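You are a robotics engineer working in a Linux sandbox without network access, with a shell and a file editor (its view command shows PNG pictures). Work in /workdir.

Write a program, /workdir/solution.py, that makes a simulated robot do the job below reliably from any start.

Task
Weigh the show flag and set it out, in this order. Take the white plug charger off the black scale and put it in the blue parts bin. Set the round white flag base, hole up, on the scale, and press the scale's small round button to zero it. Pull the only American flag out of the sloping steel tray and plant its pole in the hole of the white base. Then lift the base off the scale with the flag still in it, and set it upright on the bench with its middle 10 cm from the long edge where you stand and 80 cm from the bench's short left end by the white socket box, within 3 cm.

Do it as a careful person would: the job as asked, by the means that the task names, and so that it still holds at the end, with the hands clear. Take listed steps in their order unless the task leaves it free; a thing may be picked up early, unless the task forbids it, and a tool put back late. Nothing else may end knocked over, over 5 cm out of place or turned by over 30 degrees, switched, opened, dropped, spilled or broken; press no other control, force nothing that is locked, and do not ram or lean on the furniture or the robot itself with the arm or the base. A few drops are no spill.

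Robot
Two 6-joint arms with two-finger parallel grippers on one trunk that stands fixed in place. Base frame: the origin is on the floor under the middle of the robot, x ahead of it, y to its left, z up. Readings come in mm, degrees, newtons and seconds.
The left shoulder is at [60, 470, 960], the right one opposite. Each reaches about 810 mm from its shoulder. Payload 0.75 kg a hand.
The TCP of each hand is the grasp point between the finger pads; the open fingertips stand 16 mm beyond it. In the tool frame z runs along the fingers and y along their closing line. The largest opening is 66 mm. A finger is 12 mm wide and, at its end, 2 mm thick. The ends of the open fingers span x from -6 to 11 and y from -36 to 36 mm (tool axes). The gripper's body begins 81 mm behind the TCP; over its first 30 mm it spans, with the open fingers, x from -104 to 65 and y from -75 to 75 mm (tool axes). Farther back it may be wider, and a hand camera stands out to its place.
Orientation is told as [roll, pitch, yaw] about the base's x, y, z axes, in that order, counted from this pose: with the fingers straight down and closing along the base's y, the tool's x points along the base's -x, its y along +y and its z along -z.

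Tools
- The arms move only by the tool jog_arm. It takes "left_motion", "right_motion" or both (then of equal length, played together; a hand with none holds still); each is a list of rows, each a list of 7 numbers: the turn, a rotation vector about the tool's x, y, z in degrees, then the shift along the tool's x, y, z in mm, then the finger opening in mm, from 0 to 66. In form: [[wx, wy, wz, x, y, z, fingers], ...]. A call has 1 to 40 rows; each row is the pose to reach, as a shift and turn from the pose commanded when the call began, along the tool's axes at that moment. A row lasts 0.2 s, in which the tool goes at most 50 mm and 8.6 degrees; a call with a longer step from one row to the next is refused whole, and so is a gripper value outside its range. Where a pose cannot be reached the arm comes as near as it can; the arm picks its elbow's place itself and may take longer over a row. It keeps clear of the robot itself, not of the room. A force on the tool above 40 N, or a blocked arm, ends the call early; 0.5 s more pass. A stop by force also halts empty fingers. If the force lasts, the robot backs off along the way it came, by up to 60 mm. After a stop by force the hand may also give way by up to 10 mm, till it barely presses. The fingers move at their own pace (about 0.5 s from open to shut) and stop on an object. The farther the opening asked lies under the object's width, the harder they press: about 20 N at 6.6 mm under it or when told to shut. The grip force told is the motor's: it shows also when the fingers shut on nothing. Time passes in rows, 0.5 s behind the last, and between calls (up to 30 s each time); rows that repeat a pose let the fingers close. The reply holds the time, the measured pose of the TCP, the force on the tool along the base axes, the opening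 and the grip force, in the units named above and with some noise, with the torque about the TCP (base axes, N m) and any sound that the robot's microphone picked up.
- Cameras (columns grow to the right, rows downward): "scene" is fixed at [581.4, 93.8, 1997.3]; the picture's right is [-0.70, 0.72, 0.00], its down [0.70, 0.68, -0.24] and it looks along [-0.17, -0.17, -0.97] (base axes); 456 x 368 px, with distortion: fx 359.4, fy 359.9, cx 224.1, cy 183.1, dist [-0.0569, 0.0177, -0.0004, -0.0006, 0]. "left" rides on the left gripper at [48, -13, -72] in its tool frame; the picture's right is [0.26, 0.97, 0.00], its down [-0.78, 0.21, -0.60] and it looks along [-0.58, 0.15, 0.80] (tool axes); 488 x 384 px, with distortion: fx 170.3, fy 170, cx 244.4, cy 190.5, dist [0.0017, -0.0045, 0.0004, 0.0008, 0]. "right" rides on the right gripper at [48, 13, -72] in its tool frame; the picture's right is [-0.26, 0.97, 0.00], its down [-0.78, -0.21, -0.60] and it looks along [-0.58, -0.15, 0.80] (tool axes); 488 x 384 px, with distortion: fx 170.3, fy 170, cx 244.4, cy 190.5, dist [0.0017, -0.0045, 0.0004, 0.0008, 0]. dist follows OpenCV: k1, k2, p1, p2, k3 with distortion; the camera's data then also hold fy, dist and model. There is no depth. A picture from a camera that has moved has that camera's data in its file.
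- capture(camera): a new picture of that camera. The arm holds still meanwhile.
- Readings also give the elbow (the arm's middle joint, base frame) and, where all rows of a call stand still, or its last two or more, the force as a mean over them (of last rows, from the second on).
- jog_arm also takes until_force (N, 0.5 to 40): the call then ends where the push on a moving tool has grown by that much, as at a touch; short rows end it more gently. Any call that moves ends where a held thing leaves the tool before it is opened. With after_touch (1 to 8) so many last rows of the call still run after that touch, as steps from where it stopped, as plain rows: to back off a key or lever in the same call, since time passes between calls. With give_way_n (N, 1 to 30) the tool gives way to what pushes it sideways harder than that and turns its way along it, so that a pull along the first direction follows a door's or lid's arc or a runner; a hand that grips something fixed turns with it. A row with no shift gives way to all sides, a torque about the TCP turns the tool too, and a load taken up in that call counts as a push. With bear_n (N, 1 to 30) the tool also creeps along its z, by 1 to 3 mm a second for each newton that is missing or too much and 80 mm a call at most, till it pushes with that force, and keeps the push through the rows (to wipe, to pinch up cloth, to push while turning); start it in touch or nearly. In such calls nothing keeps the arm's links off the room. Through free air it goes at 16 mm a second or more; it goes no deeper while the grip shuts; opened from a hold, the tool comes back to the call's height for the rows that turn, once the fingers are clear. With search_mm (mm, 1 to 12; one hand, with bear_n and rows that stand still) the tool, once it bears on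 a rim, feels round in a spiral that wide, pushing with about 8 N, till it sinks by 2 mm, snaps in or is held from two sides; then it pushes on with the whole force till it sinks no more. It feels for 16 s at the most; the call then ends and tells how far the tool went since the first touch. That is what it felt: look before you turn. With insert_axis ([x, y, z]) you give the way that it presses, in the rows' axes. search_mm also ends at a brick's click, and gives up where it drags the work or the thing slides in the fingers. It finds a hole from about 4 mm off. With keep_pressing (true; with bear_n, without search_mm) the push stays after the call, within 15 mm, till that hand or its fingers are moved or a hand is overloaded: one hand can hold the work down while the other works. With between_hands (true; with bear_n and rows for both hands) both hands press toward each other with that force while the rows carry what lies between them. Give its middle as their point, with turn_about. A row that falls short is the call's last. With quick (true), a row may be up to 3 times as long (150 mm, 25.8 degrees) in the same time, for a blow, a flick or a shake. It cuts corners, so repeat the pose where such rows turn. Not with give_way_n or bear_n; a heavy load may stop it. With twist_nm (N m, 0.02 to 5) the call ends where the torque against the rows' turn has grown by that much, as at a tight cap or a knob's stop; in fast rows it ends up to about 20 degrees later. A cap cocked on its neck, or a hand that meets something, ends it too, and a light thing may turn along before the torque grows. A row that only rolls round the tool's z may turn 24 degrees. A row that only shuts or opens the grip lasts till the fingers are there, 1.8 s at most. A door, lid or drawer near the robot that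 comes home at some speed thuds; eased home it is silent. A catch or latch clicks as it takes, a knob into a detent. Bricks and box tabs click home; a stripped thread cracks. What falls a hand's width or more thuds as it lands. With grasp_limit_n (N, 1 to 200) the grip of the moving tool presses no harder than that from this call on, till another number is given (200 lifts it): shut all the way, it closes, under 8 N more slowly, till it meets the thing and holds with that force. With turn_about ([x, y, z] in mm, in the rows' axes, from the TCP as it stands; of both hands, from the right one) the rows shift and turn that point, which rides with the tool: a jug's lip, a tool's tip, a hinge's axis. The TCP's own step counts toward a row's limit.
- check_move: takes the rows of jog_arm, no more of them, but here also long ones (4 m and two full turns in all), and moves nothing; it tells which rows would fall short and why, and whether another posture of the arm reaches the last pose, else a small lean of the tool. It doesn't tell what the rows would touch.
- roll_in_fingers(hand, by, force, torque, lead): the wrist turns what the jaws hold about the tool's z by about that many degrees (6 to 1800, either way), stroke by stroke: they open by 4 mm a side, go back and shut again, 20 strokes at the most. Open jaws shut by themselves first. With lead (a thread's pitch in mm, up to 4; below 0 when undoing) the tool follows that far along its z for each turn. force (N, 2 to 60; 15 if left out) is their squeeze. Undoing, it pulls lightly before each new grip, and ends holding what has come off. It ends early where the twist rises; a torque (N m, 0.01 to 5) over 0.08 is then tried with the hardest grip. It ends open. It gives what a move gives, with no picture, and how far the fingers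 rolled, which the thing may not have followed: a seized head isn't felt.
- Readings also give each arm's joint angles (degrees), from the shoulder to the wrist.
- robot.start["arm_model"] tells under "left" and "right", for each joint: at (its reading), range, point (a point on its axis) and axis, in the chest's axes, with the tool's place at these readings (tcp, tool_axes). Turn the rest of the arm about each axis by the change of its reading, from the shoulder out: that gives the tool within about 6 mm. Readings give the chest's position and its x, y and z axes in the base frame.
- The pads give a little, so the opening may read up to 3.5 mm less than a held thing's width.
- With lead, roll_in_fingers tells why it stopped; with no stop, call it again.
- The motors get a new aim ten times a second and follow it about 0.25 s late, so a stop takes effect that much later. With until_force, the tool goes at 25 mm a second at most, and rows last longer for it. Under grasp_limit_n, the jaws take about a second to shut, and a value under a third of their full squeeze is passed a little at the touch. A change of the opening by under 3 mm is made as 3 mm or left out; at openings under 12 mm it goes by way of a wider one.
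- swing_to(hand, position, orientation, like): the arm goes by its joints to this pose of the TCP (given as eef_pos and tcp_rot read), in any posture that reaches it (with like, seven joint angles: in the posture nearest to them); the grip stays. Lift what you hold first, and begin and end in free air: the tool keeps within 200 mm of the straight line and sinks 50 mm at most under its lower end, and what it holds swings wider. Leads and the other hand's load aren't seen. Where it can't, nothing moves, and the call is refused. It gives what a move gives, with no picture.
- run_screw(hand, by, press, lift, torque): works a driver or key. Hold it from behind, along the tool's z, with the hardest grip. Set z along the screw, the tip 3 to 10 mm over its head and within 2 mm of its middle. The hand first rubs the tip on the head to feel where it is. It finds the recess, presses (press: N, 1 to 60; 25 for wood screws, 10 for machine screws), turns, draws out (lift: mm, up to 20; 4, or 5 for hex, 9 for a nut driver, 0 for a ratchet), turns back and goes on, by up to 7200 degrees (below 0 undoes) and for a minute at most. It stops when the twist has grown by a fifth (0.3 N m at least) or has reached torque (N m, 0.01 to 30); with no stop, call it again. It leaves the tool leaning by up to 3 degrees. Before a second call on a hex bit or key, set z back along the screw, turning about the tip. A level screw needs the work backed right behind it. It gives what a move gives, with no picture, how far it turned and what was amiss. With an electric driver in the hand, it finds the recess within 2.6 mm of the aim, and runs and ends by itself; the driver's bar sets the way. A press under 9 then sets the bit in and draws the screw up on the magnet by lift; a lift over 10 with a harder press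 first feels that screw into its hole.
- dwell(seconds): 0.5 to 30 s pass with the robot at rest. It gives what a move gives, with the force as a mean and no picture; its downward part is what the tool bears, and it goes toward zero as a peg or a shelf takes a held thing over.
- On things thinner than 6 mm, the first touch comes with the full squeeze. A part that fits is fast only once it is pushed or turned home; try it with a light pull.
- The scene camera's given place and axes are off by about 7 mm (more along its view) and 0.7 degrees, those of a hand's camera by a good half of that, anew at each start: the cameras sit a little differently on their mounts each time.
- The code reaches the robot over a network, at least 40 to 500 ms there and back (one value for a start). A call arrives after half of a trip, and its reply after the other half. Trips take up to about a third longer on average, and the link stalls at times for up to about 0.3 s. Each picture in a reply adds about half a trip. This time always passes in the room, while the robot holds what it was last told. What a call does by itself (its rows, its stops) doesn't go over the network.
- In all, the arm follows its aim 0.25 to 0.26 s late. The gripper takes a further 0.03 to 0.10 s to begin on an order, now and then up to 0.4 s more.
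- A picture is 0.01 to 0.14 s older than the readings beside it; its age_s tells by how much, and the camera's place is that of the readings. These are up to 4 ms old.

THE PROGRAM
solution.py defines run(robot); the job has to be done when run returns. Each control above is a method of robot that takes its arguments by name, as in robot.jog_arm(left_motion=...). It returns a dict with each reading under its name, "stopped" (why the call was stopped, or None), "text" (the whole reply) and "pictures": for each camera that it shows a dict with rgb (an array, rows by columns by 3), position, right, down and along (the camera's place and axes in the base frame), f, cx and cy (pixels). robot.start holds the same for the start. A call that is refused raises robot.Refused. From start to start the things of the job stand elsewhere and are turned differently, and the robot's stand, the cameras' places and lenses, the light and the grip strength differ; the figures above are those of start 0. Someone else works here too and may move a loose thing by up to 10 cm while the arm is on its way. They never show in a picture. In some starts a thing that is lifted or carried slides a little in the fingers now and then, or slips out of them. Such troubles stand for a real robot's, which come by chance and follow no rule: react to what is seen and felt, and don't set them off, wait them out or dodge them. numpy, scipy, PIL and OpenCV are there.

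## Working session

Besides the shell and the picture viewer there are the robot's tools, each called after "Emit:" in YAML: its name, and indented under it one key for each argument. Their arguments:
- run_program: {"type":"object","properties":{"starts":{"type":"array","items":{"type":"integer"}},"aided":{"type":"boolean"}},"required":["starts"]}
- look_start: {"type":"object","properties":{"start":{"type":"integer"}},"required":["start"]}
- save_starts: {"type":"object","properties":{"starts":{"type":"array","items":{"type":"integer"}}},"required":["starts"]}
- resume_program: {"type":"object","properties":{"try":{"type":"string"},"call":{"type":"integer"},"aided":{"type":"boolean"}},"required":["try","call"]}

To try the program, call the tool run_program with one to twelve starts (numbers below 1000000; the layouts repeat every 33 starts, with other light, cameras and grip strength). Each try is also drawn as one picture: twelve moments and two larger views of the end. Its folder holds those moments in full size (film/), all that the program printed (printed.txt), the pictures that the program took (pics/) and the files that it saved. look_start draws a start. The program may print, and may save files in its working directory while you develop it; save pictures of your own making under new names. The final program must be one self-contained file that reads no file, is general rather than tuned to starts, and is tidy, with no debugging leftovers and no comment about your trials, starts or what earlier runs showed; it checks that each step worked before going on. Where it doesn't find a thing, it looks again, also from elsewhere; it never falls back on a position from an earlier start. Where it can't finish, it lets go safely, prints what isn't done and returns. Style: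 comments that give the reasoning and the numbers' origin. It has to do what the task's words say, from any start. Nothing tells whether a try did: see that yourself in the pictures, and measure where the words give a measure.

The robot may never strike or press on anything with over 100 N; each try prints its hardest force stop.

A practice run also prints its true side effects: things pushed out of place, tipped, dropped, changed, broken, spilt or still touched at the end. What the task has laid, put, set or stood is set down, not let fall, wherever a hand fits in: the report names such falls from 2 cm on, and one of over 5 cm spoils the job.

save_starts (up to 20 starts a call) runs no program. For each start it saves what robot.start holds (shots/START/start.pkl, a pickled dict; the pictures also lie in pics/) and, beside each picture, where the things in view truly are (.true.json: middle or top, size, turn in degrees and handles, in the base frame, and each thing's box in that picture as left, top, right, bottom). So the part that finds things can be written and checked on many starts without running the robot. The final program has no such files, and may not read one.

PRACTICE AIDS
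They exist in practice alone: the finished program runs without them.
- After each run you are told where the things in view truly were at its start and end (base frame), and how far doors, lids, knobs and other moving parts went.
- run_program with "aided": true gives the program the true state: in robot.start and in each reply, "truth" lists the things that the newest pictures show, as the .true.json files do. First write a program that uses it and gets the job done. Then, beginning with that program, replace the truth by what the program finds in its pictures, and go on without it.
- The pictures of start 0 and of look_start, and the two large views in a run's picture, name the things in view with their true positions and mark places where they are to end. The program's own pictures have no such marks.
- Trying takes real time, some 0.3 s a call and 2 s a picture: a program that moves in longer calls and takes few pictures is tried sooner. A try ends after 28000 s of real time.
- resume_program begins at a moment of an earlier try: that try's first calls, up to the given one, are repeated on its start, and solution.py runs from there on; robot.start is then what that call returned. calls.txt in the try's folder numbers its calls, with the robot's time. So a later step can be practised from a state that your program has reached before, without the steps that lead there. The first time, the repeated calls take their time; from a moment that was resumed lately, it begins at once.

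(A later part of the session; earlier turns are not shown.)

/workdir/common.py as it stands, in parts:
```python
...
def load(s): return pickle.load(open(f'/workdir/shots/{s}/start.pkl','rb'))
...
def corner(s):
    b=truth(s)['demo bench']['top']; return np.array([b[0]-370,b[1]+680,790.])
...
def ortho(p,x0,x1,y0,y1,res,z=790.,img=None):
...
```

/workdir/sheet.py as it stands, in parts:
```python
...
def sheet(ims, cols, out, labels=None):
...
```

```bash
cd /workdir && cat sheet.py tab.py && python tab.py && cat ba3.py cal1.py
```

```text
import pickle, sys, cv2, numpy as np
def sheet(ims, cols, out, labels=None):
    h=max(i.shape[0] for i in ims); w=max(i.shape[1] for i in ims)
    rows=(len(ims)+cols-1)//cols
    S=np.zeros((rows*h,cols*w,3),np.uint8)
    for k,im in enumerate(ims):
        im=im.copy()
        if im.ndim==2: im=np.dstack([im]*3)
        if labels: cv2.putText(im,str(labels[k]),(4,16),0,0.55,(255,255,0),2)
        S[k//cols*h:k//cols*h+im.shape[0],k%cols*w:k%cols*w+im.shape[1]]=im
    cv2.imwrite(out,S[...,::-1])
if __name__=='__main__':
    cam=sys.argv[1]; ss=[int(a) for a in sys.argv[3:]]
    sheet([pickle.load(open(f'shots/{s}/start.pkl','rb'))['pictures'][cam]['rgb'] for s in ss],4,sys.argv[2],ss)
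import pickle, json, glob, numpy as np
for s in range(40):
    try: d=pickle.load(open(f'shots/{s}/start.pkl','rb'))
    except Exception as e: continue
    T={}
    for c in ['scene','left','right']:
        for t in json.load(open(f'shots/{s}/pics/000_{c}.true.json'))['things']:
            T.setdefault(t['name'],t)
    def g(n):
        t=T.get(n)
        if t is None: return 'NA'
        p=t.get('centre',t.get('top'))
        return '%4d %4d %4d y%4s'%(p[0],p[1],p[2],t.get('yaw'))
    print(s,'bench',g('demo bench'),'| flag',g('small american flag'),'| stand',g('flag desk stand'),'| pan',g('kitchen scale pan'),'| btn',g('kitchen scale tare button')[:15],'| chg',g('plug charger'),'| bin',g('parts bin'))
for s in range(40):
    try: d=pickle.load(open(f'shots/{s}/start.pkl','rb'))
    except Exception as e: continue
    p=d['pictures']['scene']
    print(s,p['position'],p['along'],p['right'],p['f'],p['rgb'].shape,d['left_eef_pos'],d['right_eef_pos'],d['chest position'], d['pictures']['left']['f'],d['pictures']['left']['rgb'].shape)
0 bench  710  160  790 y90.0 | flag  539 -280 1082 y-57.0 | stand  533   37  806 y59.0 | pan  597  200  808 y-90.0 | btn  493  145  809  | chg  569  220  820 y90.0 | bin  487  383  822 y-86.0
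1 bench  710  -40  790 y90.0 | flag  539 -480 1082 y-57.0 | stand  555 -126  806 y-102.0 | pan  508   66  808 y-90.0 | btn  404   11  809  | chg  480   86  820 y90.0 | bin  430  216  822 y-90.0
2 bench  710   60  790 y90.0 | flag  539 -380 1082 y-57.0 | stand  622  -69  806 y126.0 | pan  474  100  808 y-90.0 | btn  370   45  809  | chg  446  120  820 y90.0 | bin  390  308  822 y102.0
3 bench  710   60  790 y90.0 | flag  539 -380 1082 y-57.0 | stand  586  -91  806 y 7.0 | pan  508  178  808 y-90.0 | btn  404  123  809  | chg  480  198  820 y90.0 | bin  419  328  822 y-92.0
4 bench  760   10  790 y90.0 | flag  589 -430 1082 y-57.0 | stand  512 -181  806 y139.0 | pan  513   50  808 y-90.0 | btn  409   -5  809  | chg  485   70  820 y90.0 | bin  476  236  822 y-46.0
5 bench  710   60  790 y90.0 | flag  539 -380 1082 y-57.0 | stand  493  -82  806 y43.0 | pan  587  100  808 y-90.0 | btn  483   45  809  | chg  559  120  820 y90.0 | bin  465  300  822 y-103.0
6 bench  710  -40  790 y90.0 | flag  539 -480 1082 y-57.0 | stand  572 -218  806 y-22.0 | pan  548    0  808 y-90.0 | btn  444  -55  809  | chg  520   20  820 y90.0 | bin  469  232  822 y89.0
7 bench  710  -40  790 y90.0 | flag  539 -480 1082 y-57.0 | stand  415 -110  806 y-30.0 | pan  508   63  808 y-90.0 | btn  404    8  809  | chg  480   83  820 y90.0 | bin  430  213  822 y-90.0
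8 bench  710   60  790 y90.0 | flag  539 -380 1082 y-57.0 | stand  502  -87  806 y104.0 | pan  565  100  808 y-90.0 | btn  461   45  809  | chg  537  120  820 y90.0 | bin  441  298  822 y130.0
9 bench  710 -240  790 y90.0 | flag  539 -680 1082 y-57.0 | stand  606 -423  806 y-68.0 | pan  600 -200  808 y-90.0 | btn  496 -255  809  | chg  572 -180  820 y90.0 | bin  494  -21  822 y-59.0
10 bench  710   60  790 y90.0 | flag  539 -380 1082 y-57.0 | stand  605 -131  806 y-21.0 | pan  609  100  808 y-90.0 | btn  505   45  809  | chg  581  120  820 y90.0 | bin  493  292  822 y-85.0
11 bench  660 -290  790 y90.0 | flag  490 -730 1082 y-57.0 | stand  454 -398  806 y-24.0 | pan  492 -250  808 y-90.0 | btn  388 -305  809  | chg  464 -230  820 y90.0 | bin  388  -75  822 y-98.0
12 bench  710  -40  790 y90.0 | flag  539 -480 1082 y-57.0 | stand  624 -183  806 y114.0 | pan  556    0  808 y-90.0 | btn  452  -55  809  | chg  528   20  820 y90.0 | bin  393  200  822 y88.0
13 bench  660 -290  790 y90.0 | flag  490 -730 1082 y-57.0 | stand  570 -356  806 y73.0 | pan  458 -181  808 y-90.0 | btn  354 -236  809  | chg  430 -161  820 y90.0 | bin  380  -31  822 y-90.0
14 bench  710 -140  790 y90.0 | flag  540 -580 1082 y-57.0 | stand  579 -160  806 y-178.0 | pan  508  -19  808 y-90.0 | btn  404  -74  809  | chg  480    1  820 y90.0 | bin  430  131  822 y-90.0
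15 bench  760  -90  790 y90.0 | flag  589 -530 1082 y-57.0 | stand  525 -262  806 y14.0 | pan  558   25  808 y-90.0 | btn  454  -30  809  | chg  530   45  820 y90.0 | bin  480  175  822 y-90.0
16 bench  710   60  790 y90.0 | flag  539 -380 1082 y-57.0 | stand  556 -134  806 y-137.0 | pan  604  100  808 y-90.0 | btn  500   45  809  | chg  576  120  820 y90.0 | bin  535  266  822 y90.0
17 bench  760   10  790 y90.0 | flag  589 -430 1082 y-57.0 | stand  617 -126  806 y-108.0 | pan  626   50  808 y-90.0 | btn  522   -5  809  | chg  598   70  820 y90.0 | bin  455  221  822 y103.0
18 bench  710  -40  790 y90.0 | flag  539 -480 1082 y-57.0 | stand  647 -202  806 y-116.0 | pan  586    0  808 y-90.0 | btn  482  -55  809  | chg  558   20  820 y90.0 | bin  458  176  822 y84.0
19 bench  710   60  790 y90.0 | flag  539 -380 1082 y-57.0 | stand  553  -33  806 y-142.0 | pan  508  130  808 y-90.0 | btn  404   75  809  | chg  480  150  820 y90.0 | bin  436  314  822 y-93.0
20 bench  760  110  790 y90.0 | flag  589 -330 1082 y-57.0 | stand  549  -69  806 y-29.0 | pan  647  150  808 y-90.0 | btn NA | chg  619  170  820 y90.0 | bin  662  305  822 y-96.0
21 bench  710  -40  790 y90.0 | flag  539 -480 1082 y-57.0 | stand  448 -218  806 y-17.0 | pan  555    0  808 y-90.0 | btn  451  -55  809  | chg  527   20  820 y90.0 | bin  460  199  822 y116.0
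22 bench  760  110  790 y90.0 | flag  589 -330 1082 y-57.0 | stand  548  -63  806 y-101.0 | pan  514  150  808 y-90.0 | btn  410   95  809  | chg  486  170  820 y90.0 | bin  454  336  822 y168.0
23 bench  710 -140  790 y90.0 | flag  539 -580 1082 y-57.0 | stand  633 -308  806 y-5.0 | pan  553 -100  808 y-90.0 | btn  449 -155  809  | chg  525  -80  820 y90.0 | bin  499   96  822 y11.0
24 bench  710  -40  790 y90.0 | flag  539 -480 1082 y-57.0 | stand  637 -223  806 y19.0 | pan  565    0  808 y-90.0 | btn NA | chg  537   20  820 y90.0 | bin  508  184  822 y93.0
25 bench  710  -40  790 y90.0 | flag  539 -480 1082 y-57.0 | stand  602 -235  806 y67.0 | pan  561    0  808 y-90.0 | btn  457  -55  809  | chg  533   20  820 y90.0 | bin  463  193  822 y-115.0
26 bench  760  110  790 y90.0 | flag  589 -330 1082 y-57.0 | stand  480   20  806 y-23.0 | pan  558  210  808 y-90.0 | btn  454  155  809  | chg  530  230  820 y90.0 | bin  480  360  822 y-90.0
27 bench  760   10  790 y90.0 | flag  589 -430 1082 y-57.0 | stand  564 -164  806 y27.0 | pan  558  100  808 y-90.0 | btn  454   45  809  | chg  530  120  820 y90.0 | bin  476  249  822 y88.0
28 bench  710 -240  790 y90.0 | flag  539 -680 1082 y-57.0 | stand  581 -366  806 y173.0 | pan  622 -200  808 y-90.0 | btn NA | chg  594 -180  820 y90.0 | bin  505  -38  822 y96.0
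29 bench  760  -90  790 y90.0 | flag  589 -530 1082 y-57.0 | stand  507 -175  806 y-177.0 | pan  558  -13  808 y-90.0 | btn  454  -68  809  | chg  530    7  820 y90.0 | bin  480  137  822 y-90.0
30 bench  760  -90  790 y90.0 | flag  589 -530 1082 y-57.0 | stand  649 -199  806 y-161.0 | pan  527  -50  808 y-90.0 | btn  423 -105  809  | chg  499  -30  820 y90.0 | bin  473  151  822 y-104.0
31 bench  710  -40  790 y90.0 | flag  539 -480 1082 y-57.0 | stand  440 -210  806 y26.0 | pan  508   65  808 y-90.0 | btn  404   10  809  | chg  480   85  820 y90.0 | bin  420  223  822 y94.0
32 bench  710   60  790 y90.0 | flag  539 -380 1082 y-57.0 | stand  478 -119  806 y21.0 | pan  508  135  808 y-90.0 | btn  404   80  809  | chg  480  155  820 y90.0 | bin  432  307  822 y87.0
33 bench  710  160  790 y90.0 | flag  539 -280 1082 y-57.0 | stand  533   37  806 y59.0 | pan  597  200  808 y-90.0 | btn  493  145  809  | chg  569  220  820 y90.0 | bin  487  383  822 y-86.0
34 bench  710  -40  790 y90.0 | flag  539 -480 1082 y-57.0 | stand  555 -126  806 y-102.0 | pan  508   66  808 y-90.0 | btn  404   11  809  | chg  480   86  820 y90.0 | bin  430  216  822 y-90.0
35 bench  710   60  790 y90.0 | flag  539 -380 1082 y-57.0 | stand  622  -69  806 y126.0 | pan  474  100  808 y-90.0 | btn  370   45  809  | chg  446  120  820 y90.0 | bin  390  308  822 y102.0
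36 bench  710   60  790 y90.0 | flag  539 -380 1082 y-57.0 | stand  586  -91  806 y 7.0 | pan  508  178  808 y-90.0 | btn  404  123  809  | chg  480  198  820 y90.0 | bin  419  328  822 y-92.0
37 bench  760   10  790 y90.0 | flag  589 -430 1082 y-57.0 | stand  512 -181  806 y139.0 | pan  513   50  808 y-90.0 | btn  409   -5  809  | chg  485   70  820 y90.0 | bin  476  236  822 y-46.0
38 bench  710   60  790 y90.0 | flag  539 -380 1082 y-57.0 | stand  493  -82  806 y43.0 | pan  587  100  808 y-90.0 | btn  483   45  809  | chg  559  120  820 y90.0 | bin  465  300  822 y-103.0
39 bench  710  -40  790 y90.0 | flag  539 -480 1082 y-57.0 | stand  572 -218  806 y-22.0 | pan  548    0  808 y-90.0 | btn  444  -55  809  | chg  520   20  820 y90.0 | bin  469  232  822 y89.0
0 [ 581.4   93.8 1997.3] [-0.1721 -0.1675 -0.9707] [-0.6975  0.7166  0.    ] 359.4 (368, 456, 3) [257.6, 134.3, 1200.9] [300.4, -470.2, 1158.3] [-0.1, -0.1, 959.9] 170.3 (384, 488, 3)
1 [ 183.    36.9 2049.8] [ 0.2281 -0.2437 -0.9427] [-0.7301 -0.6834  0.    ] 350.8 (368, 456, 3) [300.7, 470.2, 1157.5] [273.4, -226.3, 1201.8] [-0.1, 0.1, 959.8] 170.3 (384, 488, 3)
2 [ 590.6    2.7 2005. ] [-0.1954 -0.0155 -0.9806] [-0.079   0.9969  0.    ] 302.1 (368, 456, 3) [300.9, 470.1, 1196.1] [297.0, -193.5, 1200.9] [0.0, 0.0, 960.1] 170.3 (384, 488, 3)
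3 [ 608.1   27.1 1982.1] [-0.2573 -0.0553 -0.9647] [-0.2103  0.9776  0.    ] 297.1 (368, 456, 3) [300.0, 469.8, 1157.8] [300.6, -470.2, 1158.3] [0.1, -0.0, 960.1] 170.3 (384, 488, 3)
4 [ 216.9 -140.5 2043.7] [ 0.2093 -0.0044 -0.9778] [-0.0209 -0.9998  0.    ] 437.0 (368, 456, 3) [300.3, 470.2, 1158.7] [281.7, -214.6, 1201.6] [-0.1, 0.0, 960.1] 170.3 (384, 488, 3)
5 [ 469.8 -353.2 1934.8] [-0.123   0.3192 -0.9397] [0.9331 0.3596 0.    ] 282.1 (368, 456, 3) [300.7, 470.5, 1157.8] [300.3, -470.3, 1157.9] [0.2, -0.2, 960.0] 170.3 (384, 488, 3)
6 [ 771.8 -192.1 1978.9] [-0.3648  0.0928 -0.9264] [0.2465 0.9691 0.    ] 326.8 (368, 456, 3) [299.9, 469.8, 1158.3] [289.0, -204.9, 1201.6] [-0.0, -0.1, 960.1] 170.3 (384, 488, 3)
7 [ 274.8  194.8 2046.7] [ 0.1112 -0.3587 -0.9268] [-0.9551 -0.2962  0.    ] 316.6 (368, 456, 3) [300.5, 469.5, 1158.1] [279.6, -218.5, 1201.2] [-0.3, -0.2, 959.9] 170.3 (384, 488, 3)
8 [ 422.9  -66.6 2000.9] [-0.0328 -0.0538 -0.998 ] [-0.8541  0.5202  0.    ] 363.4 (368, 456, 3) [300.7, 469.8, 1157.6] [300.5, -470.7, 1158.1] [0.2, -0.2, 960.0] 170.3 (384, 488, 3)
9 [ 798.9  -77.1 2082.8] [-0.3516 -0.0823 -0.9325] [-0.2278  0.9737  0.    ] 267.3 (368, 456, 3) [300.3, 469.7, 1158.0] [248.7, -337.2, 1228.7] [-0.1, 0.0, 959.9] 170.3 (384, 488, 3)
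10 [ 207.2  136.5 1972. ] [ 0.2343 -0.2813 -0.9306] [-0.7683 -0.6401  0.    ] 332.4 (368, 456, 3) [300.7, 469.9, 1157.5] [300.5, -469.9, 1158.4] [-0.1, 0.1, 959.8] 170.3 (384, 488, 3)
11 [ 390.3  121.3 2134.7] [-0.037  -0.4428 -0.8959] [-0.9965  0.0833  0.    ] 373.5 (368, 456, 3) [300.3, 469.9, 1157.9] [255.3, -331.7, 1202.1] [0.1, 0.1, 959.9] 170.3 (384, 488, 3)
12 [ 264.2 -118.7 2038.3] [ 0.1734 -0.1129 -0.9784] [-0.5457 -0.838   0.    ] 389.3 (368, 456, 3) [300.3, 470.4, 1158.2] [278.2, -220.4, 1201.6] [-0.2, 0.1, 960.2] 170.3 (384, 488, 3)
13 [4.7440e+02 2.0000e+00 2.1532e+03] [-0.114  -0.3384 -0.9341] [-0.9477  0.3192  0.    ] 392.4 (368, 456, 3) [300.4, 470.1, 1158.5] [305.5, -474.4, 1202.5] [-0.0, -0.0, 960.1] 170.3 (384, 488, 3)
14 [ 339.8 -275.5 2088.7] [ 0.0794 -0.0308 -0.9964] [-0.3617 -0.9323  0.    ] 401.2 (368, 456, 3) [300.2, 470.3, 1157.9] [295.5, -296.3, 1202.0] [-0.1, 0.1, 959.8] 170.3 (384, 488, 3)
15 [ 635.6  251.2 2025.9] [-0.2436 -0.3207 -0.9153] [-0.7963  0.6048  0.    ] 349.0 (368, 456, 3) [299.9, 469.9, 1157.9] [306.3, -284.9, 1201.9] [-0.0, 0.0, 959.9] 170.3 (384, 488, 3)
16 [ 508.8  249.7 1987.5] [-0.081  -0.3388 -0.9374] [-0.9726  0.2326  0.    ] 331.5 (368, 456, 3) [300.9, 470.4, 1197.3] [254.4, -138.9, 1201.1] [0.1, -0.1, 960.1] 170.3 (384, 488, 3)
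17 [ 558.2  -44.9 2035.5] [-0.0861 -0.1577 -0.9837] [-0.8777  0.4791  0.    ] 383.7 (368, 456, 3) [300.1, 470.1, 1157.7] [258.0, -133.0, 1200.8] [0.2, -0.2, 959.9] 170.3 (384, 488, 3)
18 [ 387.9  168.3 2033.8] [ 0.0371 -0.3468 -0.9372] [-0.9943 -0.1063  0.    ] 322.9 (368, 456, 3) [300.6, 470.7, 1197.9] [306.9, -284.1, 1201.9] [0.0, 0.1, 960.0] 170.3 (384, 488, 3)
19 [ 511.2   62.4 1998.8] [-0.1059 -0.1949 -0.9751] [-0.8788  0.4773  0.    ] 336.3 (368, 456, 3) [300.3, 470.7, 1157.7] [300.7, -470.0, 1157.9] [-0.1, -0.0, 960.1] 170.3 (384, 488, 3)
20 [ 750.2  254.3 1933.8] [-0.3332 -0.2207 -0.9167] [-0.5522  0.8337  0.    ] 313.2 (368, 456, 3) [300.6, 470.2, 1198.0] [257.2, -134.4, 1200.7] [-0.1, 0.0, 960.1] 170.3 (384, 488, 3)
21 [ 758.5 -192.9 1984.5] [-0.3727  0.0992 -0.9226] [0.2573 0.9663 0.    ] 330.5 (368, 456, 3) [300.4, 469.8, 1157.8] [274.1, -224.5, 1201.7] [-0.3, -0.1, 960.1] 170.3 (384, 488, 3)
22 [ 628.4  118.8 1956.1] [-0.2825 -0.1459 -0.9481] [-0.4588  0.8886  0.    ] 300.4 (368, 456, 3) [300.4, 469.7, 1158.0] [300.2, -470.1, 1158.7] [-0.1, -0.2, 959.9] 170.3 (384, 488, 3)
23 [ 856.8  -62.2 2011.5] [-0.4127 -0.0625 -0.9087] [-0.1498  0.9887  0.    ] 278.0 (368, 456, 3) [300.2, 469.9, 1158.5] [292.9, -361.8, 1225.3] [-0.1, 0.0, 959.9] 170.3 (384, 488, 3)
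24 [ 614.9  -89.8 2039.7] [-0.1661  0.0095 -0.9861] [0.0569 0.9984 0.    ] 298.2 (368, 456, 3) [300.6, 469.8, 1158.1] [264.2, -236.9, 1202.3] [-0.1, 0.1, 959.9] 170.3 (384, 488, 3)
25 [ 698.4 -110.3 2016.7] [-0.2595  0.0186 -0.9656] [0.0716 0.9974 0.    ] 299.9 (368, 456, 3) [300.2, 470.2, 1157.9] [263.0, -238.1, 1202.5] [-0.0, 0.2, 959.8] 170.3 (384, 488, 3)
26 [ 721.6   84.3 1950.1] [-0.3324 -0.0888 -0.939 ] [-0.2581  0.9661  0.    ] 308.9 (368, 456, 3) [300.8, 470.4, 1158.2] [300.5, -469.6, 1158.3] [-0.2, -0.2, 960.0] 170.3 (384, 488, 3)
27 [ 380.5  324.5 1998.8] [ 0.0197 -0.4288 -0.9032] [-0.9989 -0.0459  0.    ] 314.2 (368, 456, 3) [300.3, 470.5, 1157.9] [280.1, -217.9, 1201.7] [-0.1, -0.0, 960.0] 170.3 (384, 488, 3)
28 [ 673.1  -96.1 2119. ] [-0.2419 -0.0652 -0.9681] [-0.2601  0.9656  0.    ] 266.5 (368, 456, 3) [300.5, 469.7, 1157.4] [273.6, -398.5, 1231.3] [-0.1, -0.2, 960.2] 170.3 (384, 488, 3)
29 [  56.5   -6.3 2021.4] [ 0.4129 -0.0249 -0.9104] [-0.0601 -0.9982  0.    ] 301.3 (368, 456, 3) [301.2, 469.6, 1197.6] [296.1, -295.9, 1201.6] [0.1, -0.1, 959.8] 170.3 (384, 488, 3)
30 [ 517.2 -126.2 2084.2] [-0.0616  0.0251 -0.9978] [0.377  0.9262 0.    ] 348.5 (368, 456, 3) [300.3, 469.9, 1158.0] [294.4, -297.8, 1201.7] [-0.1, -0.1, 960.0] 170.3 (384, 488, 3)
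31 [   2.2   49.2 2001.7] [ 0.4328 -0.0569 -0.8997] [-0.1304 -0.9915  0.    ] 314.9 (368, 456, 3) [300.6, 469.9, 1197.7] [275.9, -222.2, 1201.0] [0.0, -0.1, 959.9] 170.3 (384, 488, 3)
32 [ 571.9  305.3 1971.1] [-0.1641 -0.3912 -0.9055] [-0.9222  0.3868  0.    ] 326.1 (368, 456, 3) [300.9, 469.8, 1197.0] [252.3, -143.6, 1201.0] [0.0, 0.1, 960.0] 170.3 (384, 488, 3)
33 [ 605.9  160.5 1978.6] [-0.2566 -0.1438 -0.9558] [-0.4888  0.8724  0.    ] 335.9 (368, 456, 3) [300.4, 469.9, 1158.3] [300.2, -470.2, 1158.4] [-0.1, 0.2, 959.9] 170.3 (384, 488, 3)
34 [ 724.8  -90.7 2006.3] [-0.3185  0.0028 -0.9479] [0.0089 1.     0.    ] 296.1 (368, 456, 3) [300.6, 470.1, 1157.6] [299.1, -190.1, 1201.5] [0.0, -0.0, 959.9] 170.3 (384, 488, 3)
35 [ 246.  -255.  1955.8] [ 0.1713  0.1006 -0.9801] [ 0.5065 -0.8622  0.    ] 386.3 (368, 456, 3) [300.7, 470.2, 1158.1] [300.4, -469.8, 1157.9] [0.1, 0.2, 960.0] 170.3 (384, 488, 3)
36 [ 355.   -75.6 2004.4] [ 0.0339 -0.0684 -0.9971] [-0.8962 -0.4436  0.    ] 314.6 (368, 456, 3) [300.1, 469.8, 1157.8] [300.4, -470.2, 1158.2] [-0.0, 0.0, 960.0] 170.3 (384, 488, 3)
37 [ 135.3  263.6 2000.5] [ 0.2879 -0.381  -0.8786] [-0.7978 -0.6029  0.    ] 327.2 (368, 456, 3) [300.3, 470.1, 1158.9] [275.8, -222.7, 1201.5] [0.1, -0.2, 960.1] 170.3 (384, 488, 3)
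38 [ 419.6  -88.9 2011.9] [-0.0199 -0.0583 -0.9981] [-0.9464  0.3231  0.    ] 326.6 (368, 456, 3) [300.8, 470.4, 1196.3] [297.4, -193.1, 1200.7] [-0.1, 0.1, 959.9] 170.3 (384, 488, 3)
39 [ 574.6 -124.8 2044.6] [-0.1696  0.0482 -0.9843] [0.2735 0.9619 0.    ] 329.5 (368, 456, 3) [300.0, 470.0, 1158.2] [292.6, -200.0, 1201.4] [0.0, -0.0, 960.1] 170.3 (384, 488, 3)
from ba1 import *
import scipy.sparse as sp
V,M=pickle.load(open('ba5.pkl','rb'))
Rs,Ts=pickle.load(open('p5.pkl','rb'))
ia,ib=M[:,0].astype(int),M[:,1].astype(int); ra,rb=M[:,2:5],M[:,5:8]
B=(330,1080,-450,450); res=1.5
def hp(p):
    o=ortho(p,*B,res).astype(np.float32); m=ortho(p,*B,res,img=p['mask']*255)>250
    g=o.mean(2); c=np.log(o+3); 
    reg=m.copy()
    med=np.median(c[reg&(g>40)&(g<130)],axis=0)
    d=c-med; chroma=np.abs(d[...,0]-d[...,2])
    ok=m&(np.abs(d.mean(2))<0.45)&(cv2.GaussianBlur(chroma,(0,0),1.5)<0.09)
    lg=np.log(g+3); sm=cv2.GaussianBlur(lg,(0,0),1.2)
    gr=np.hypot(cv2.Sobel(sm,cv2.CV_32F,1,0),cv2.Sobel(sm,cv2.CV_32F,0,1))/8
    ok&=gr<0.02
    xs=np.arange(B[0],B[1],res)[:,None]; ys=np.arange(B[2],B[3],res)[None]
    D=np.sqrt((xs-p['position'][0])**2+(ys-p['position'][1])**2+(790-p['position'][2])**2)
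    ok&=D*D/(p['position'][2]-790)<700
    ok&=~((xs>370)&(xs<610)&(ys>-30)&(ys<300))
    ok=cv2.erode(ok.astype(np.uint8),np.ones((5,5),np.uint8)).astype(np.float32)
    b=lambda s:cv2.GaussianBlur(lg*ok,(0,0),s)/(cv2.GaussianBlur(ok,(0,0),s)+1e-4)
    return (b(1.3)-b(7))*ok,ok
def dense(S=5):
    H=[hp(p) for p in V]; out=[]; r=14
    for i in range(r+S+1,H[0][0].shape[0]-r-S-1,16):
        for j in range(r+S+1,H[0][0].shape[1]-r-S-1,16):
            ks=[k for k in range(len(V)) if H[k][1][i-r-2:i+r+3,j-r-2:j+r+3].mean()>0.97]
            if len(ks)<3: continue
            T=np.mean([H[k][0][i-r:i+r+1,j-r:j+r+1] for k in ks],0) if S<4 else H[min(ks,key=lambda k:V[k]['position'][2])][0][i-r:i+r+1,j-r:j+r+1]
            obs=[]
            for k in ks:
                c=cv2.matchTemplate(H[k][0][i-r-S:i+r+S+1,j-r-S:j+r+S+1],T,cv2.TM_CCOEFF_NORMED)
                a,b=np.unravel_index(c.argmax(),c.shape)
                if c[a,b]<0.6 or min(a,b)==0 or max(a,b)==2*S: continue
                da=0.5*(c[a-1,b]-c[a+1,b])/(c[a-1,b]-2*c[a,b]+c[a+1,b]); db=0.5*(c[a,b-1]-c[a,b+1])/(c[a,b-1]-2*c[a,b]+c[a,b+1])
                X=np.array([B[0]+(i+a+da-S)*res,B[2]+(j+b+db-S)*res,790.])
                obs.append((k,*(Rc(V[k])@(X-V[k]['position']))))
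            if len(obs)>=3: out.append(np.array(obs))
    return out
def resid(Rs,Ts,O,gid,cnt):
    k=O[:,0].astype(int); d=np.einsum('ni,nij->nj',O[:,1:],Rs[k]); X=Ts[k]+d*((790-Ts[k][:,2])/d[:,2])[:,None]
    mx=np.c_[np.bincount(gid,X[:,0]),np.bincount(gid,X[:,1])]/cnt[:,None]
    return (X[:,:2]-mx[gid]).ravel()
def sift_res(Rs,Ts,sel):
    a=np.einsum('ni,nij->nj',ra[sel],Rs[ia[sel]]); b=np.einsum('ni,nij->nj',rb[sel],Rs[ib[sel]])
    n=np.cross(a,b); s=np.linalg.norm(n,axis=1)
    return ((Ts[ib[sel]]-Ts[ia[sel]])*n).sum(1)/np.maximum(s,0.05)
def model(x,free=None):
    Rs=[];Ts=[]
    for k,p in enumerate(V):
        y=x[:12] if p['h']=='left' else x[12:24]
        q=p['q']; R0,p0=fk(p['h'],q)
        R1,p1=fk(p['h'],q+y[:6]+(0 if free is None else free[k]))
        D=R1@R0.T
        Rs.append(p['R0']@(R1@Rot.from_rotvec(y[6:9],degrees=True).as_matrix()@R0.T).T); Ts.append(p1+D@(p['pos0']-p0)+R1@y[9:12])
    return np.array(Rs),np.array(Ts)
if __name__=='__main__':
    x=np.zeros(24); pri=np.tile(np.r_[.5,.5,.5,3,3,3,[.4]*3,[4]*3],2)
    sel=np.where(np.abs(sift_res(Rs,Ts,np.arange(len(M))))<2.5)[0][::3]
    free=np.zeros((len(V),6))
    for it,S in enumerate((9,6,3,3)):
        for p,R,t in zip(V,Rs,Ts): setpose(p,R,t)
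        G=dense(S); O=np.concatenate(G); gid=np.concatenate([[g]*len(o) for g,o in enumerate(G)]); cnt=np.bincount(gid)
        def f(x):
            Rs,Ts=model(x); return np.r_[resid(Rs,Ts,O,gid,cnt),sift_res(Rs,Ts,sel)*.5,x/pri]
        r=least_squares(f,x,loss='soft_l1',f_scale=1); x=r.x
        print(len(G),len(O),'const',np.median(np.abs(r.fun[:2*len(O)])),x.reshape(2,-1).round(2))
        Rs,Ts=model(x)
        if it>=1:
            def f2(y):
                Rs,Ts=model(x,y.reshape(-1,6)); return np.r_[resid(Rs,Ts,O,gid,cnt),sift_res(Rs,Ts,sel)*.5,y/1.0]
            r=least_squares(f2,free.ravel(),loss='soft_l1',f_scale=.7,max_nfev=6); free=r.x.reshape(-1,6)
            print('free',np.median(np.abs(r.fun[:2*len(O)])),free.std(0))
            Rs,Ts=model(x,free)
    pickle.dump((x,free,Rs,Ts,O,gid,cnt,sel),open('p5b.pkl','wb'))
    n=np.bincount(O[:,0].astype(int),minlength=len(V))
    for k,p in enumerate(V): print(p['h'][0],p['i'],n[k],p['q'].round(),free[k].round(2))
from ba1 import *
x,*_=pickle.load(open('p5b.pkl','rb'))
def calviews(n):
    L=runlog(n); V={}; last=L[0][2]
    for i,(nm,k,r) in enumerate(L):
        if 'left_eef_pos' in r: last=r
        if nm=='capture' and k['camera']!='scene':
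            h=k['camera']; p=dict(r['pictures'][h]); p['h']=h; q=np.delete(last[h+'_joint angles'],2)*SG[h]; p['rd']=last
            y=x[:12] if h=='left' else x[12:24]
            R0,p0=fk(h,q); R1,p1=fk(h,q+y[:6]); D=R1@R0.T
            setpose(p,Rc(p)@(R1@Rot.from_rotvec(y[6:9],degrees=True).as_matrix()@R0.T).T,p1+D@(p['position']-p0)+R1@y[9:12])
            p['tool']=(R1,p1); p['qt']={a:np.delete(last[a+'_joint angles'],2)*SG[a]+(x[:6] if a=='left' else x[12:18]) for a in SG}
            V[i]=p
    return V
def mark(im,c,r,k,uv,col=(255,0,0),line=False):
    P=((np.asarray(uv)-[int(c[0])-r,int(c[1])-r])*k+(k-1)/2)
    if line: cv2.polylines(im,[np.round(P*16).astype(np.int32)],False,col,1,cv2.LINE_AA,4)
    else:
        for a in P: cv2.circle(im,(int(a[0]*16),int(a[1]*16)),32,col,-1,cv2.LINE_AA,4)
gam=lambda im,g=.6:(255*(im/255.)**g).astype(np.uint8)
def tri(obs):
    A=np.zeros((3,3));b=np.zeros(3)
    for p,uv in obs:
        r=ray(p,uv)[0]; M=np.eye(3)-np.outer(r,r); A+=M;b+=M@p['position']
    return np.linalg.solve(A,b)
```

```bash
cd /workdir && cat ba1.py ba2.py && cat dev/e2.py && cat shots/1/pics/000_scene.true.json | head -c 5000 && python -c "
import pickle
d=pickle.load(open('shots/1/start.pkl','rb'))
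for k,v in d.items():
    if k!='pictures': print(k, str(v)[:900])
print({k:(v if k!='rgb' else v.shape) for k,v in d['pictures']['left'].items()})
"
```

```text
from common import *
import sys
sys.path.insert(0,'dev')
from lib0 import *
from scipy.optimize import least_squares
import itertools
def views(n):
    L=runlog(n); V=[]; last=L[0][2]
    for i,(nm,k,r) in enumerate(L):
        if 'left_eef_pos' in r: last=r
        if nm=='capture' and k['camera']!='scene' and last[k['camera']+'_finger_gap']>60:
            h=k['camera']; p=dict(r['pictures'][h]); p['h']=h; p['i']=i; p['q']=np.delete(last[h+'_joint angles'],2)*SG[h]; p['rd']=last
            p['pos0']=np.array(p['position']); p['R0']=Rc(p); V.append(p)
    return V
def setpose(p,R,t):
    p['right'],p['down'],p['along']=R; p['position']=t
def masks(V):
    for h in('left','right'):
        W=[p for p in V if p['h']==h]
        if not W: continue
        G=np.array([p['rgb'].mean(2) for p in W]); m=np.percentile(G,90,axis=0)<85
        m[:120]=0
        m=cv2.dilate(m.astype(np.uint8),np.ones((7,7),np.uint8))
        for p in W: p['mask']=1-m
        cv2.imwrite(f'v/mask_{h}.png',m*255)
if __name__=='__main__':
    n=int(sys.argv[1])
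    V=views(n); masks(V)
    sift=cv2.SIFT_create(contrastThreshold=0.02)
    B=(250,950,-400,500); res=1.5
    for p in V:
        o=ortho(p,*B,res,805.); m=ortho(p,*B,res,805.,img=p['mask']*255)>200
        m=cv2.erode(m.astype(np.uint8),np.ones((9,9),np.uint8))
        g=cv2.cvtColor(o,cv2.COLOR_RGB2GRAY)
        k,d=sift.detectAndCompute(g,m)
        X=np.array([[B[0]+a.pt[1]*res,B[2]+a.pt[0]*res,805.] for a in k]).reshape(-1,3)
        p['X']=X;p['des']=d;p['uv']=proj(p,X) if len(X) else None; p['ang']=np.array([a.angle for a in k])
    M=[]
    bf=cv2.BFMatcher()
    for a,b in itertools.combinations(range(len(V)),2):
        A,Bb=V[a],V[b]
        if len(A['X'])<3 or len(Bb['X'])<3: continue
        for m1,m2 in bf.knnMatch(A['des'],Bb['des'],k=2):
            if m1.distance<0.7*m2.distance and np.linalg.norm(A['X'][m1.queryIdx]-Bb['X'][m1.trainIdx])<70 and abs((A['ang'][m1.queryIdx]-Bb['ang'][m1.trainIdx]+180)%360-180)<25:
                M.append((a,b,*ray(A,A['uv'][m1.queryIdx])[0]@A['R0'].T,*ray(Bb,Bb['uv'][m1.trainIdx])[0]@Bb['R0'].T))
    M=np.array(M); print(len(V),len(M))
    pickle.dump((V,M),open(f'ba{n}.pkl','wb'))
from ba1 import *
V,M=pickle.load(open('ba5.pkl','rb'))
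ia,ib=M[:,0].astype(int),M[:,1].astype(int); ra,rb=M[:,2:5],M[:,5:8]
def poses(x):
    Rs=[];Ts=[]
    for p in V:
        y=x[:14] if p['h']=='left' else x[14:28]
        q=p['q']; R0,p0=fk(p['h'],q)
        dq=y[:6].copy()
        R1,p1=fk(p['h'],q+dq)
        D=R1@R0.T
        Rs.append(p['R0']@(R1@Rot.from_rotvec(y[6:9],degrees=True).as_matrix()@R0.T).T); Ts.append(p1+D@(p['pos0']-p0)+R1@y[9:12])
    return np.array(Rs),np.array(Ts)
def res(x):
    Rs,Ts=poses(x)
    a=np.einsum('ni,nij->nj',ra,Rs[ia]); b=np.einsum('ni,nij->nj',rb,Rs[ib])
    n=np.cross(a,b); s=np.linalg.norm(n,axis=1)
    e=((Ts[ib]-Ts[ia])*n).sum(1)/np.maximum(s,0.05)
    pri=np.tile(np.r_[[3]*6,[.4]*3,[4]*3,1,1],2)
    return np.r_[e,x/pri]
x=np.zeros(28)
for fs in (10,3,1):
    r=least_squares(res,x,loss='cauchy',f_scale=fs); x=r.x
    print(np.median(np.abs(r.fun[:len(M)])),x.reshape(2,-1).round(2))
pickle.dump(poses(x),open('p5.pkl','wb'))
def run(robot):
    d=Dev(robot)
    rng=np.random.default_rng(1)
    try:
        for h,box,azs in (('right',([380,-170,960],[500,0,1100]),(15,75)),('left',([380,-60,900],[540,280,1080]),(-70,0))):
            q_home=d.q(h)
            n=0
            while n<32:
                p=rng.uniform(*box); az=rng.uniform(*azs); t=rng.uniform(-25,35); ro=rng.uniform(-40,40)
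                if n>=22: t=rng.uniform(10,55); ro=rng.uniform(130,170)
                q=ik(h,tool(az,t,ro),p,d.q(h))
                if q is None or q[4]<15 or abs(q[3])>80: continue
                w=p-tool(az,t,ro)[:,2]*200
                if h=='right' and w[2]<1110: continue
                if n==22: d.go(h,tool(azs[0]/2+azs[1]/2,0,0),[380,(box[0][1]+box[1][1])/2,1100])
                d.goq(h,q); d.cap(h); n+=1
            d.go(h,tool(azs[0]/2+azs[1]/2,0,0),[380,(box[0][1]+box[1][1])/2,1100])
            for g in (66,50,30,15,0):
                d.grip(h,g); d.cap(h)
            d.grip(h,66)
            d.cap('scene')
            d.goq(h,q_home)
        d.cap('scene')
    finally:
        d.save()
{"time_s": 0.0, "things": [{"name": "plug charger", "centre": [480.0, 86.0, 820.0], "size": [62.0, 36.0, 24.0], "yaw": 90.0, "tilt": 0, "foot_top_z": [808.0, 832.0], "box": [141, 248, 159, 266]}, {"name": "parts bin", "centre": [430.0, 216.0, 822.0], "size": [100.0, 150.0, 65.0], "yaw": -90.0, "tilt": 0, "foot_top_z": [790.0, 855.0], "handles": [[358.0, 216.0, 822.0]], "box": [102, 269, 157, 323]}, {"name": "flag desk stand", "centre": [555.0, -126.0, 806.0], "size": [72.0, 72.0, 32.0], "yaw": -102.0, "tilt": 0, "foot_top_z": [790.0, 822.0], "box": [169, 192, 188, 212]}, {"name": "kitchen scale pan", "top": [508.0, 66.0, 808.0], "size": [146.0, 140.0], "yaw": -90.0}, {"name": "kitchen scale tare button", "centre": [404.0, 11.0, 809.0], "handles": [[404.0, 11.0, 811.0]], "moves": "slides", "axis": [0.0, 0.0, -1.0], "now": -0.0, "shut_open": [0.0, 2.0]}, {"name": "small american flag", "centre": [539.0, -480.0, 1082.0], "size": [8.0, 8.0, 278.0], "yaw": -57.0, "tilt": 13, "foot_top_z": [945.0, 1218.0], "box": [242, 68, 262, 124]}, {"name": "white stand's hole", "top": [555.0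, -126.0, 797.0], "size": [6.0, 6.0], "yaw": -102.0}, {"name": "demo bench", "top": [710.0, -40.0, 790.0], "size": [1360.0, 740.0], "yaw": 90.0}, {"name": "degreaser spray trigger", "centre": [397.0, 584.0, 1015.0], "handles": [[395.0, 591.0, 1010.0]], "moves": "turns", "axis": [-0.94, -0.34, 0.0], "pivot": [399.0, 581.0, 1038.0], "now": -0.0, "shut_open": [0.0, 20.0]}, {"name": "degreaser spray", "centre": [410.0, 550.0, 925.0], "size": [111.0, 58.0, 270.0], "yaw": -70.0, "tilt": 0, "foot_top_z": [790.0, 1060.0], "box": [41, 360, 74, 376]}, {"name": "sponge bowl", "centre": [410.0, 375.0, 815.0], "size": [154.0, 150.0, 51.0], "yaw": 90.0, "tilt": 0, "foot_top_z": [790.0, 841.0], "box": [73, 312, 123, 364]}, {"name": "flag cloth", "centre": [500.0, -528.0, 1110.0], "corners": [[428.0, -497.0, 1094.0], [450.0, -553.0, 1056.0], [542.0, -538.0, 1079.0], [541.0, -486.0, 1093.0]], "top_z": 1191.0, "own_corners": [[541.0, -486.0, 1093.0], [463.0, -561.0, 1035.0], [428.0, -497.0, 1094.0], [540.0, -510.0, 1191.0]], "lies_open": 0.41, "box": [254, 75, 286, 117]}, {"name": "display turntable plug", "centre": [605.0, 579.0, 880.0], "size": [36.0, 40.0, 43.0], "yaw": 0.0, "tilt": 90, "foot_top_z": [860.0, 900.0], "box": [-3, 333, 14, 348]}, {"name": "bolt", "centre": [430.0, 231.0, 803.0], "size": [58.0, 20.0, 17.0], "yaw": 0.0, "tilt": 0, "foot_top_z": [794.0, 811.0], "box": [123, 292, 137, 307]}]}stopped None
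text t: 0.0
left_eef_pos: [300.7, 470.2, 1157.5]
left_tcp_rot: [0.0, 0.5, -0.1]
left_ft_force: [0.1, -0.5, 0.9]
left_wrist_torque: [-0.01, -0.01, 0.01]
left_finger_gap: 66.0
left_gripper_force: 0.1
left_joint angles: [0.0, -19.2, 0.0, 90.8, 0.0, 108.9, -0.2]
left_elbow: [17.9, 470.0, 1262.9]
right_eef_pos: [273.4, -226.3, 1201.8]
right_tcp_rot: [-0.3, 0.2, 0.1]
right_ft_force: [-1.1, 1.2, 0.2]
right_wrist_torque: [-0.01, 0.03, 0.04]
right_finger_gap: 66.0
right_gripper_force: 0.1
right_joint angles: [48.8, 0.3, 0.0, 61.5, 0.0, 118.6, 48.7]
right_elbow: [100.0, -424.0, 1259.9]
chest position: [-0.1, 0.1, 959.8]
chest axes: [[1.0, 0.0, 0.0], [0.0, 1.0, 0.0], [0.0, 0.0, 1.0]]
t 0.0
left_eef_pos [300.7, 470.2, 1157.5]
left_tcp_rot [0.0, 0.5, -0.1]
left_ft_force [0.1, -0.5, 0.9]
left_wrist_torque [-0.01, -0.01, 0.01]
left_finger_gap 66.0
left_gripper_force 0.1
left_joint angles [0.0, -19.2, 0.0, 90.8, 0.0, 108.9, -0.2]
left_elbow [17.9, 470.0, 1262.9]
right_eef_pos [273.4, -226.3, 1201.8]
right_tcp_rot [-0.3, 0.2, 0.1]
right_ft_force [-1.1, 1.2, 0.2]
right_wrist_torque [-0.01, 0.03, 0.04]
right_finger_gap 66.0
right_gripper_force 0.1
right_joint angles [48.8, 0.3, 0.0, 61.5, 0.0, 118.6, 48.7]
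right_elbow [100.0, -424.0, 1259.9]
chest position [-0.1, 0.1, 959.8]
chest axes [[1.0, 0.0, 0.0], [0.0, 1.0, 0.0], [0.0, 0.0, 1.0]]
arm_model {'left': {'at': [-0.04, -19.19, 0.0, 90.83, -0.02, 108.86, -0.22], 'range': [[-175.0, 175.0], [-104.0, 70.0], [0.0, 0.0], [2.0, 178.0], [-175.0, 175.0], [-105.0, 126.0], [-175.0, 175.0]], 'point': [[60.0, 470.0, -48.1], [60.0, 470.0, 0.0], [60.0, 470.0, 0.0], [17.6, 470.0, 302.9], [207.5, 470.1, 365.9], [302.4, 470.2, 397.4], [301.4, 470.2, 292.6]], 'axis': [[0.0, 0.0, -1.0], [-0.0007, 1.0, 0.0], [0.0, 0.0, 0.0], [-0.0007, 1.0, 0.0], [-0.9491, -0.0007, -0.3149], [-0.0008, 1.0, 0.0003], [0.0089, -0.0003, 1.0]], 'slides': [False, False, False, False, False, False, False], 'tcp': [300.7, 470.2, 197.6], 'tool_axes': [[-1.0, 0.0022, 0.0081], [0.0022, 1.0, 0.0003], [-0.0081, 0.0003, -1.0]]}, 'right': {'at': [48.83, 0.27, 0.0, 61.51, -0.01, 118.65, 48.71], 'range': [[-175.0, 175.0], [-104.0, 70.0], [0.0, 0.0], [2.0, 178.0], [-175.0, 175.0], [-105.0, 126.0], [-175.0, 175.0]], 'point': [[60.0, -4
{'position': array([ 252.9,  458.5, 1230.7]), 'right': array([-0.2529,  0.9675,  0.0023]), 'down': array([0.781 , 0.2027, 0.5907]), 'along': array([ 0.571 ,  0.1512, -0.8069]), 'f': 170.3, 'cx': 244.4, 'cy': 190.5, 'fy': 170.0, 'dist': array([ 0.0017, -0.0045,  0.0004,  0.0008,  0.    ]), 'model': 'radial', 'age_s': 0.029, 'rgb': (384, 488, 3)}
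```

View /workdir/start0/pics/000_scene.png

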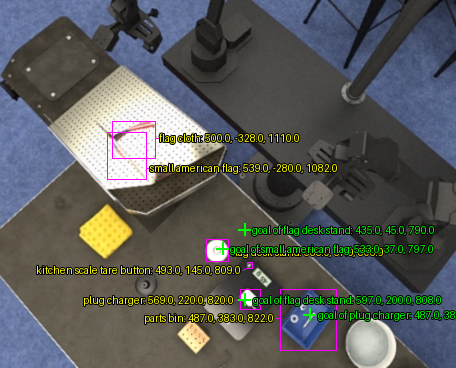

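```bash
cd /workdir && cat > /tmp/a.py <<'E'
import sys; sys.path.insert(0,'/workdir')
from common import *
ims=[];lab=[]
for s in range(20):
    p=load(s)['pictures']['scene']; c=corner(s)
    o=ortho(p,c[0]-120,c[0]+800,c[1]-1500,c[1]+100,3.4)[::-1,::-1].copy()
    ims.append(o); lab.append(s)
sheet(ims,4,'v/a.png',lab)
E
python /tmp/a.py
```

```text
(no output)
```

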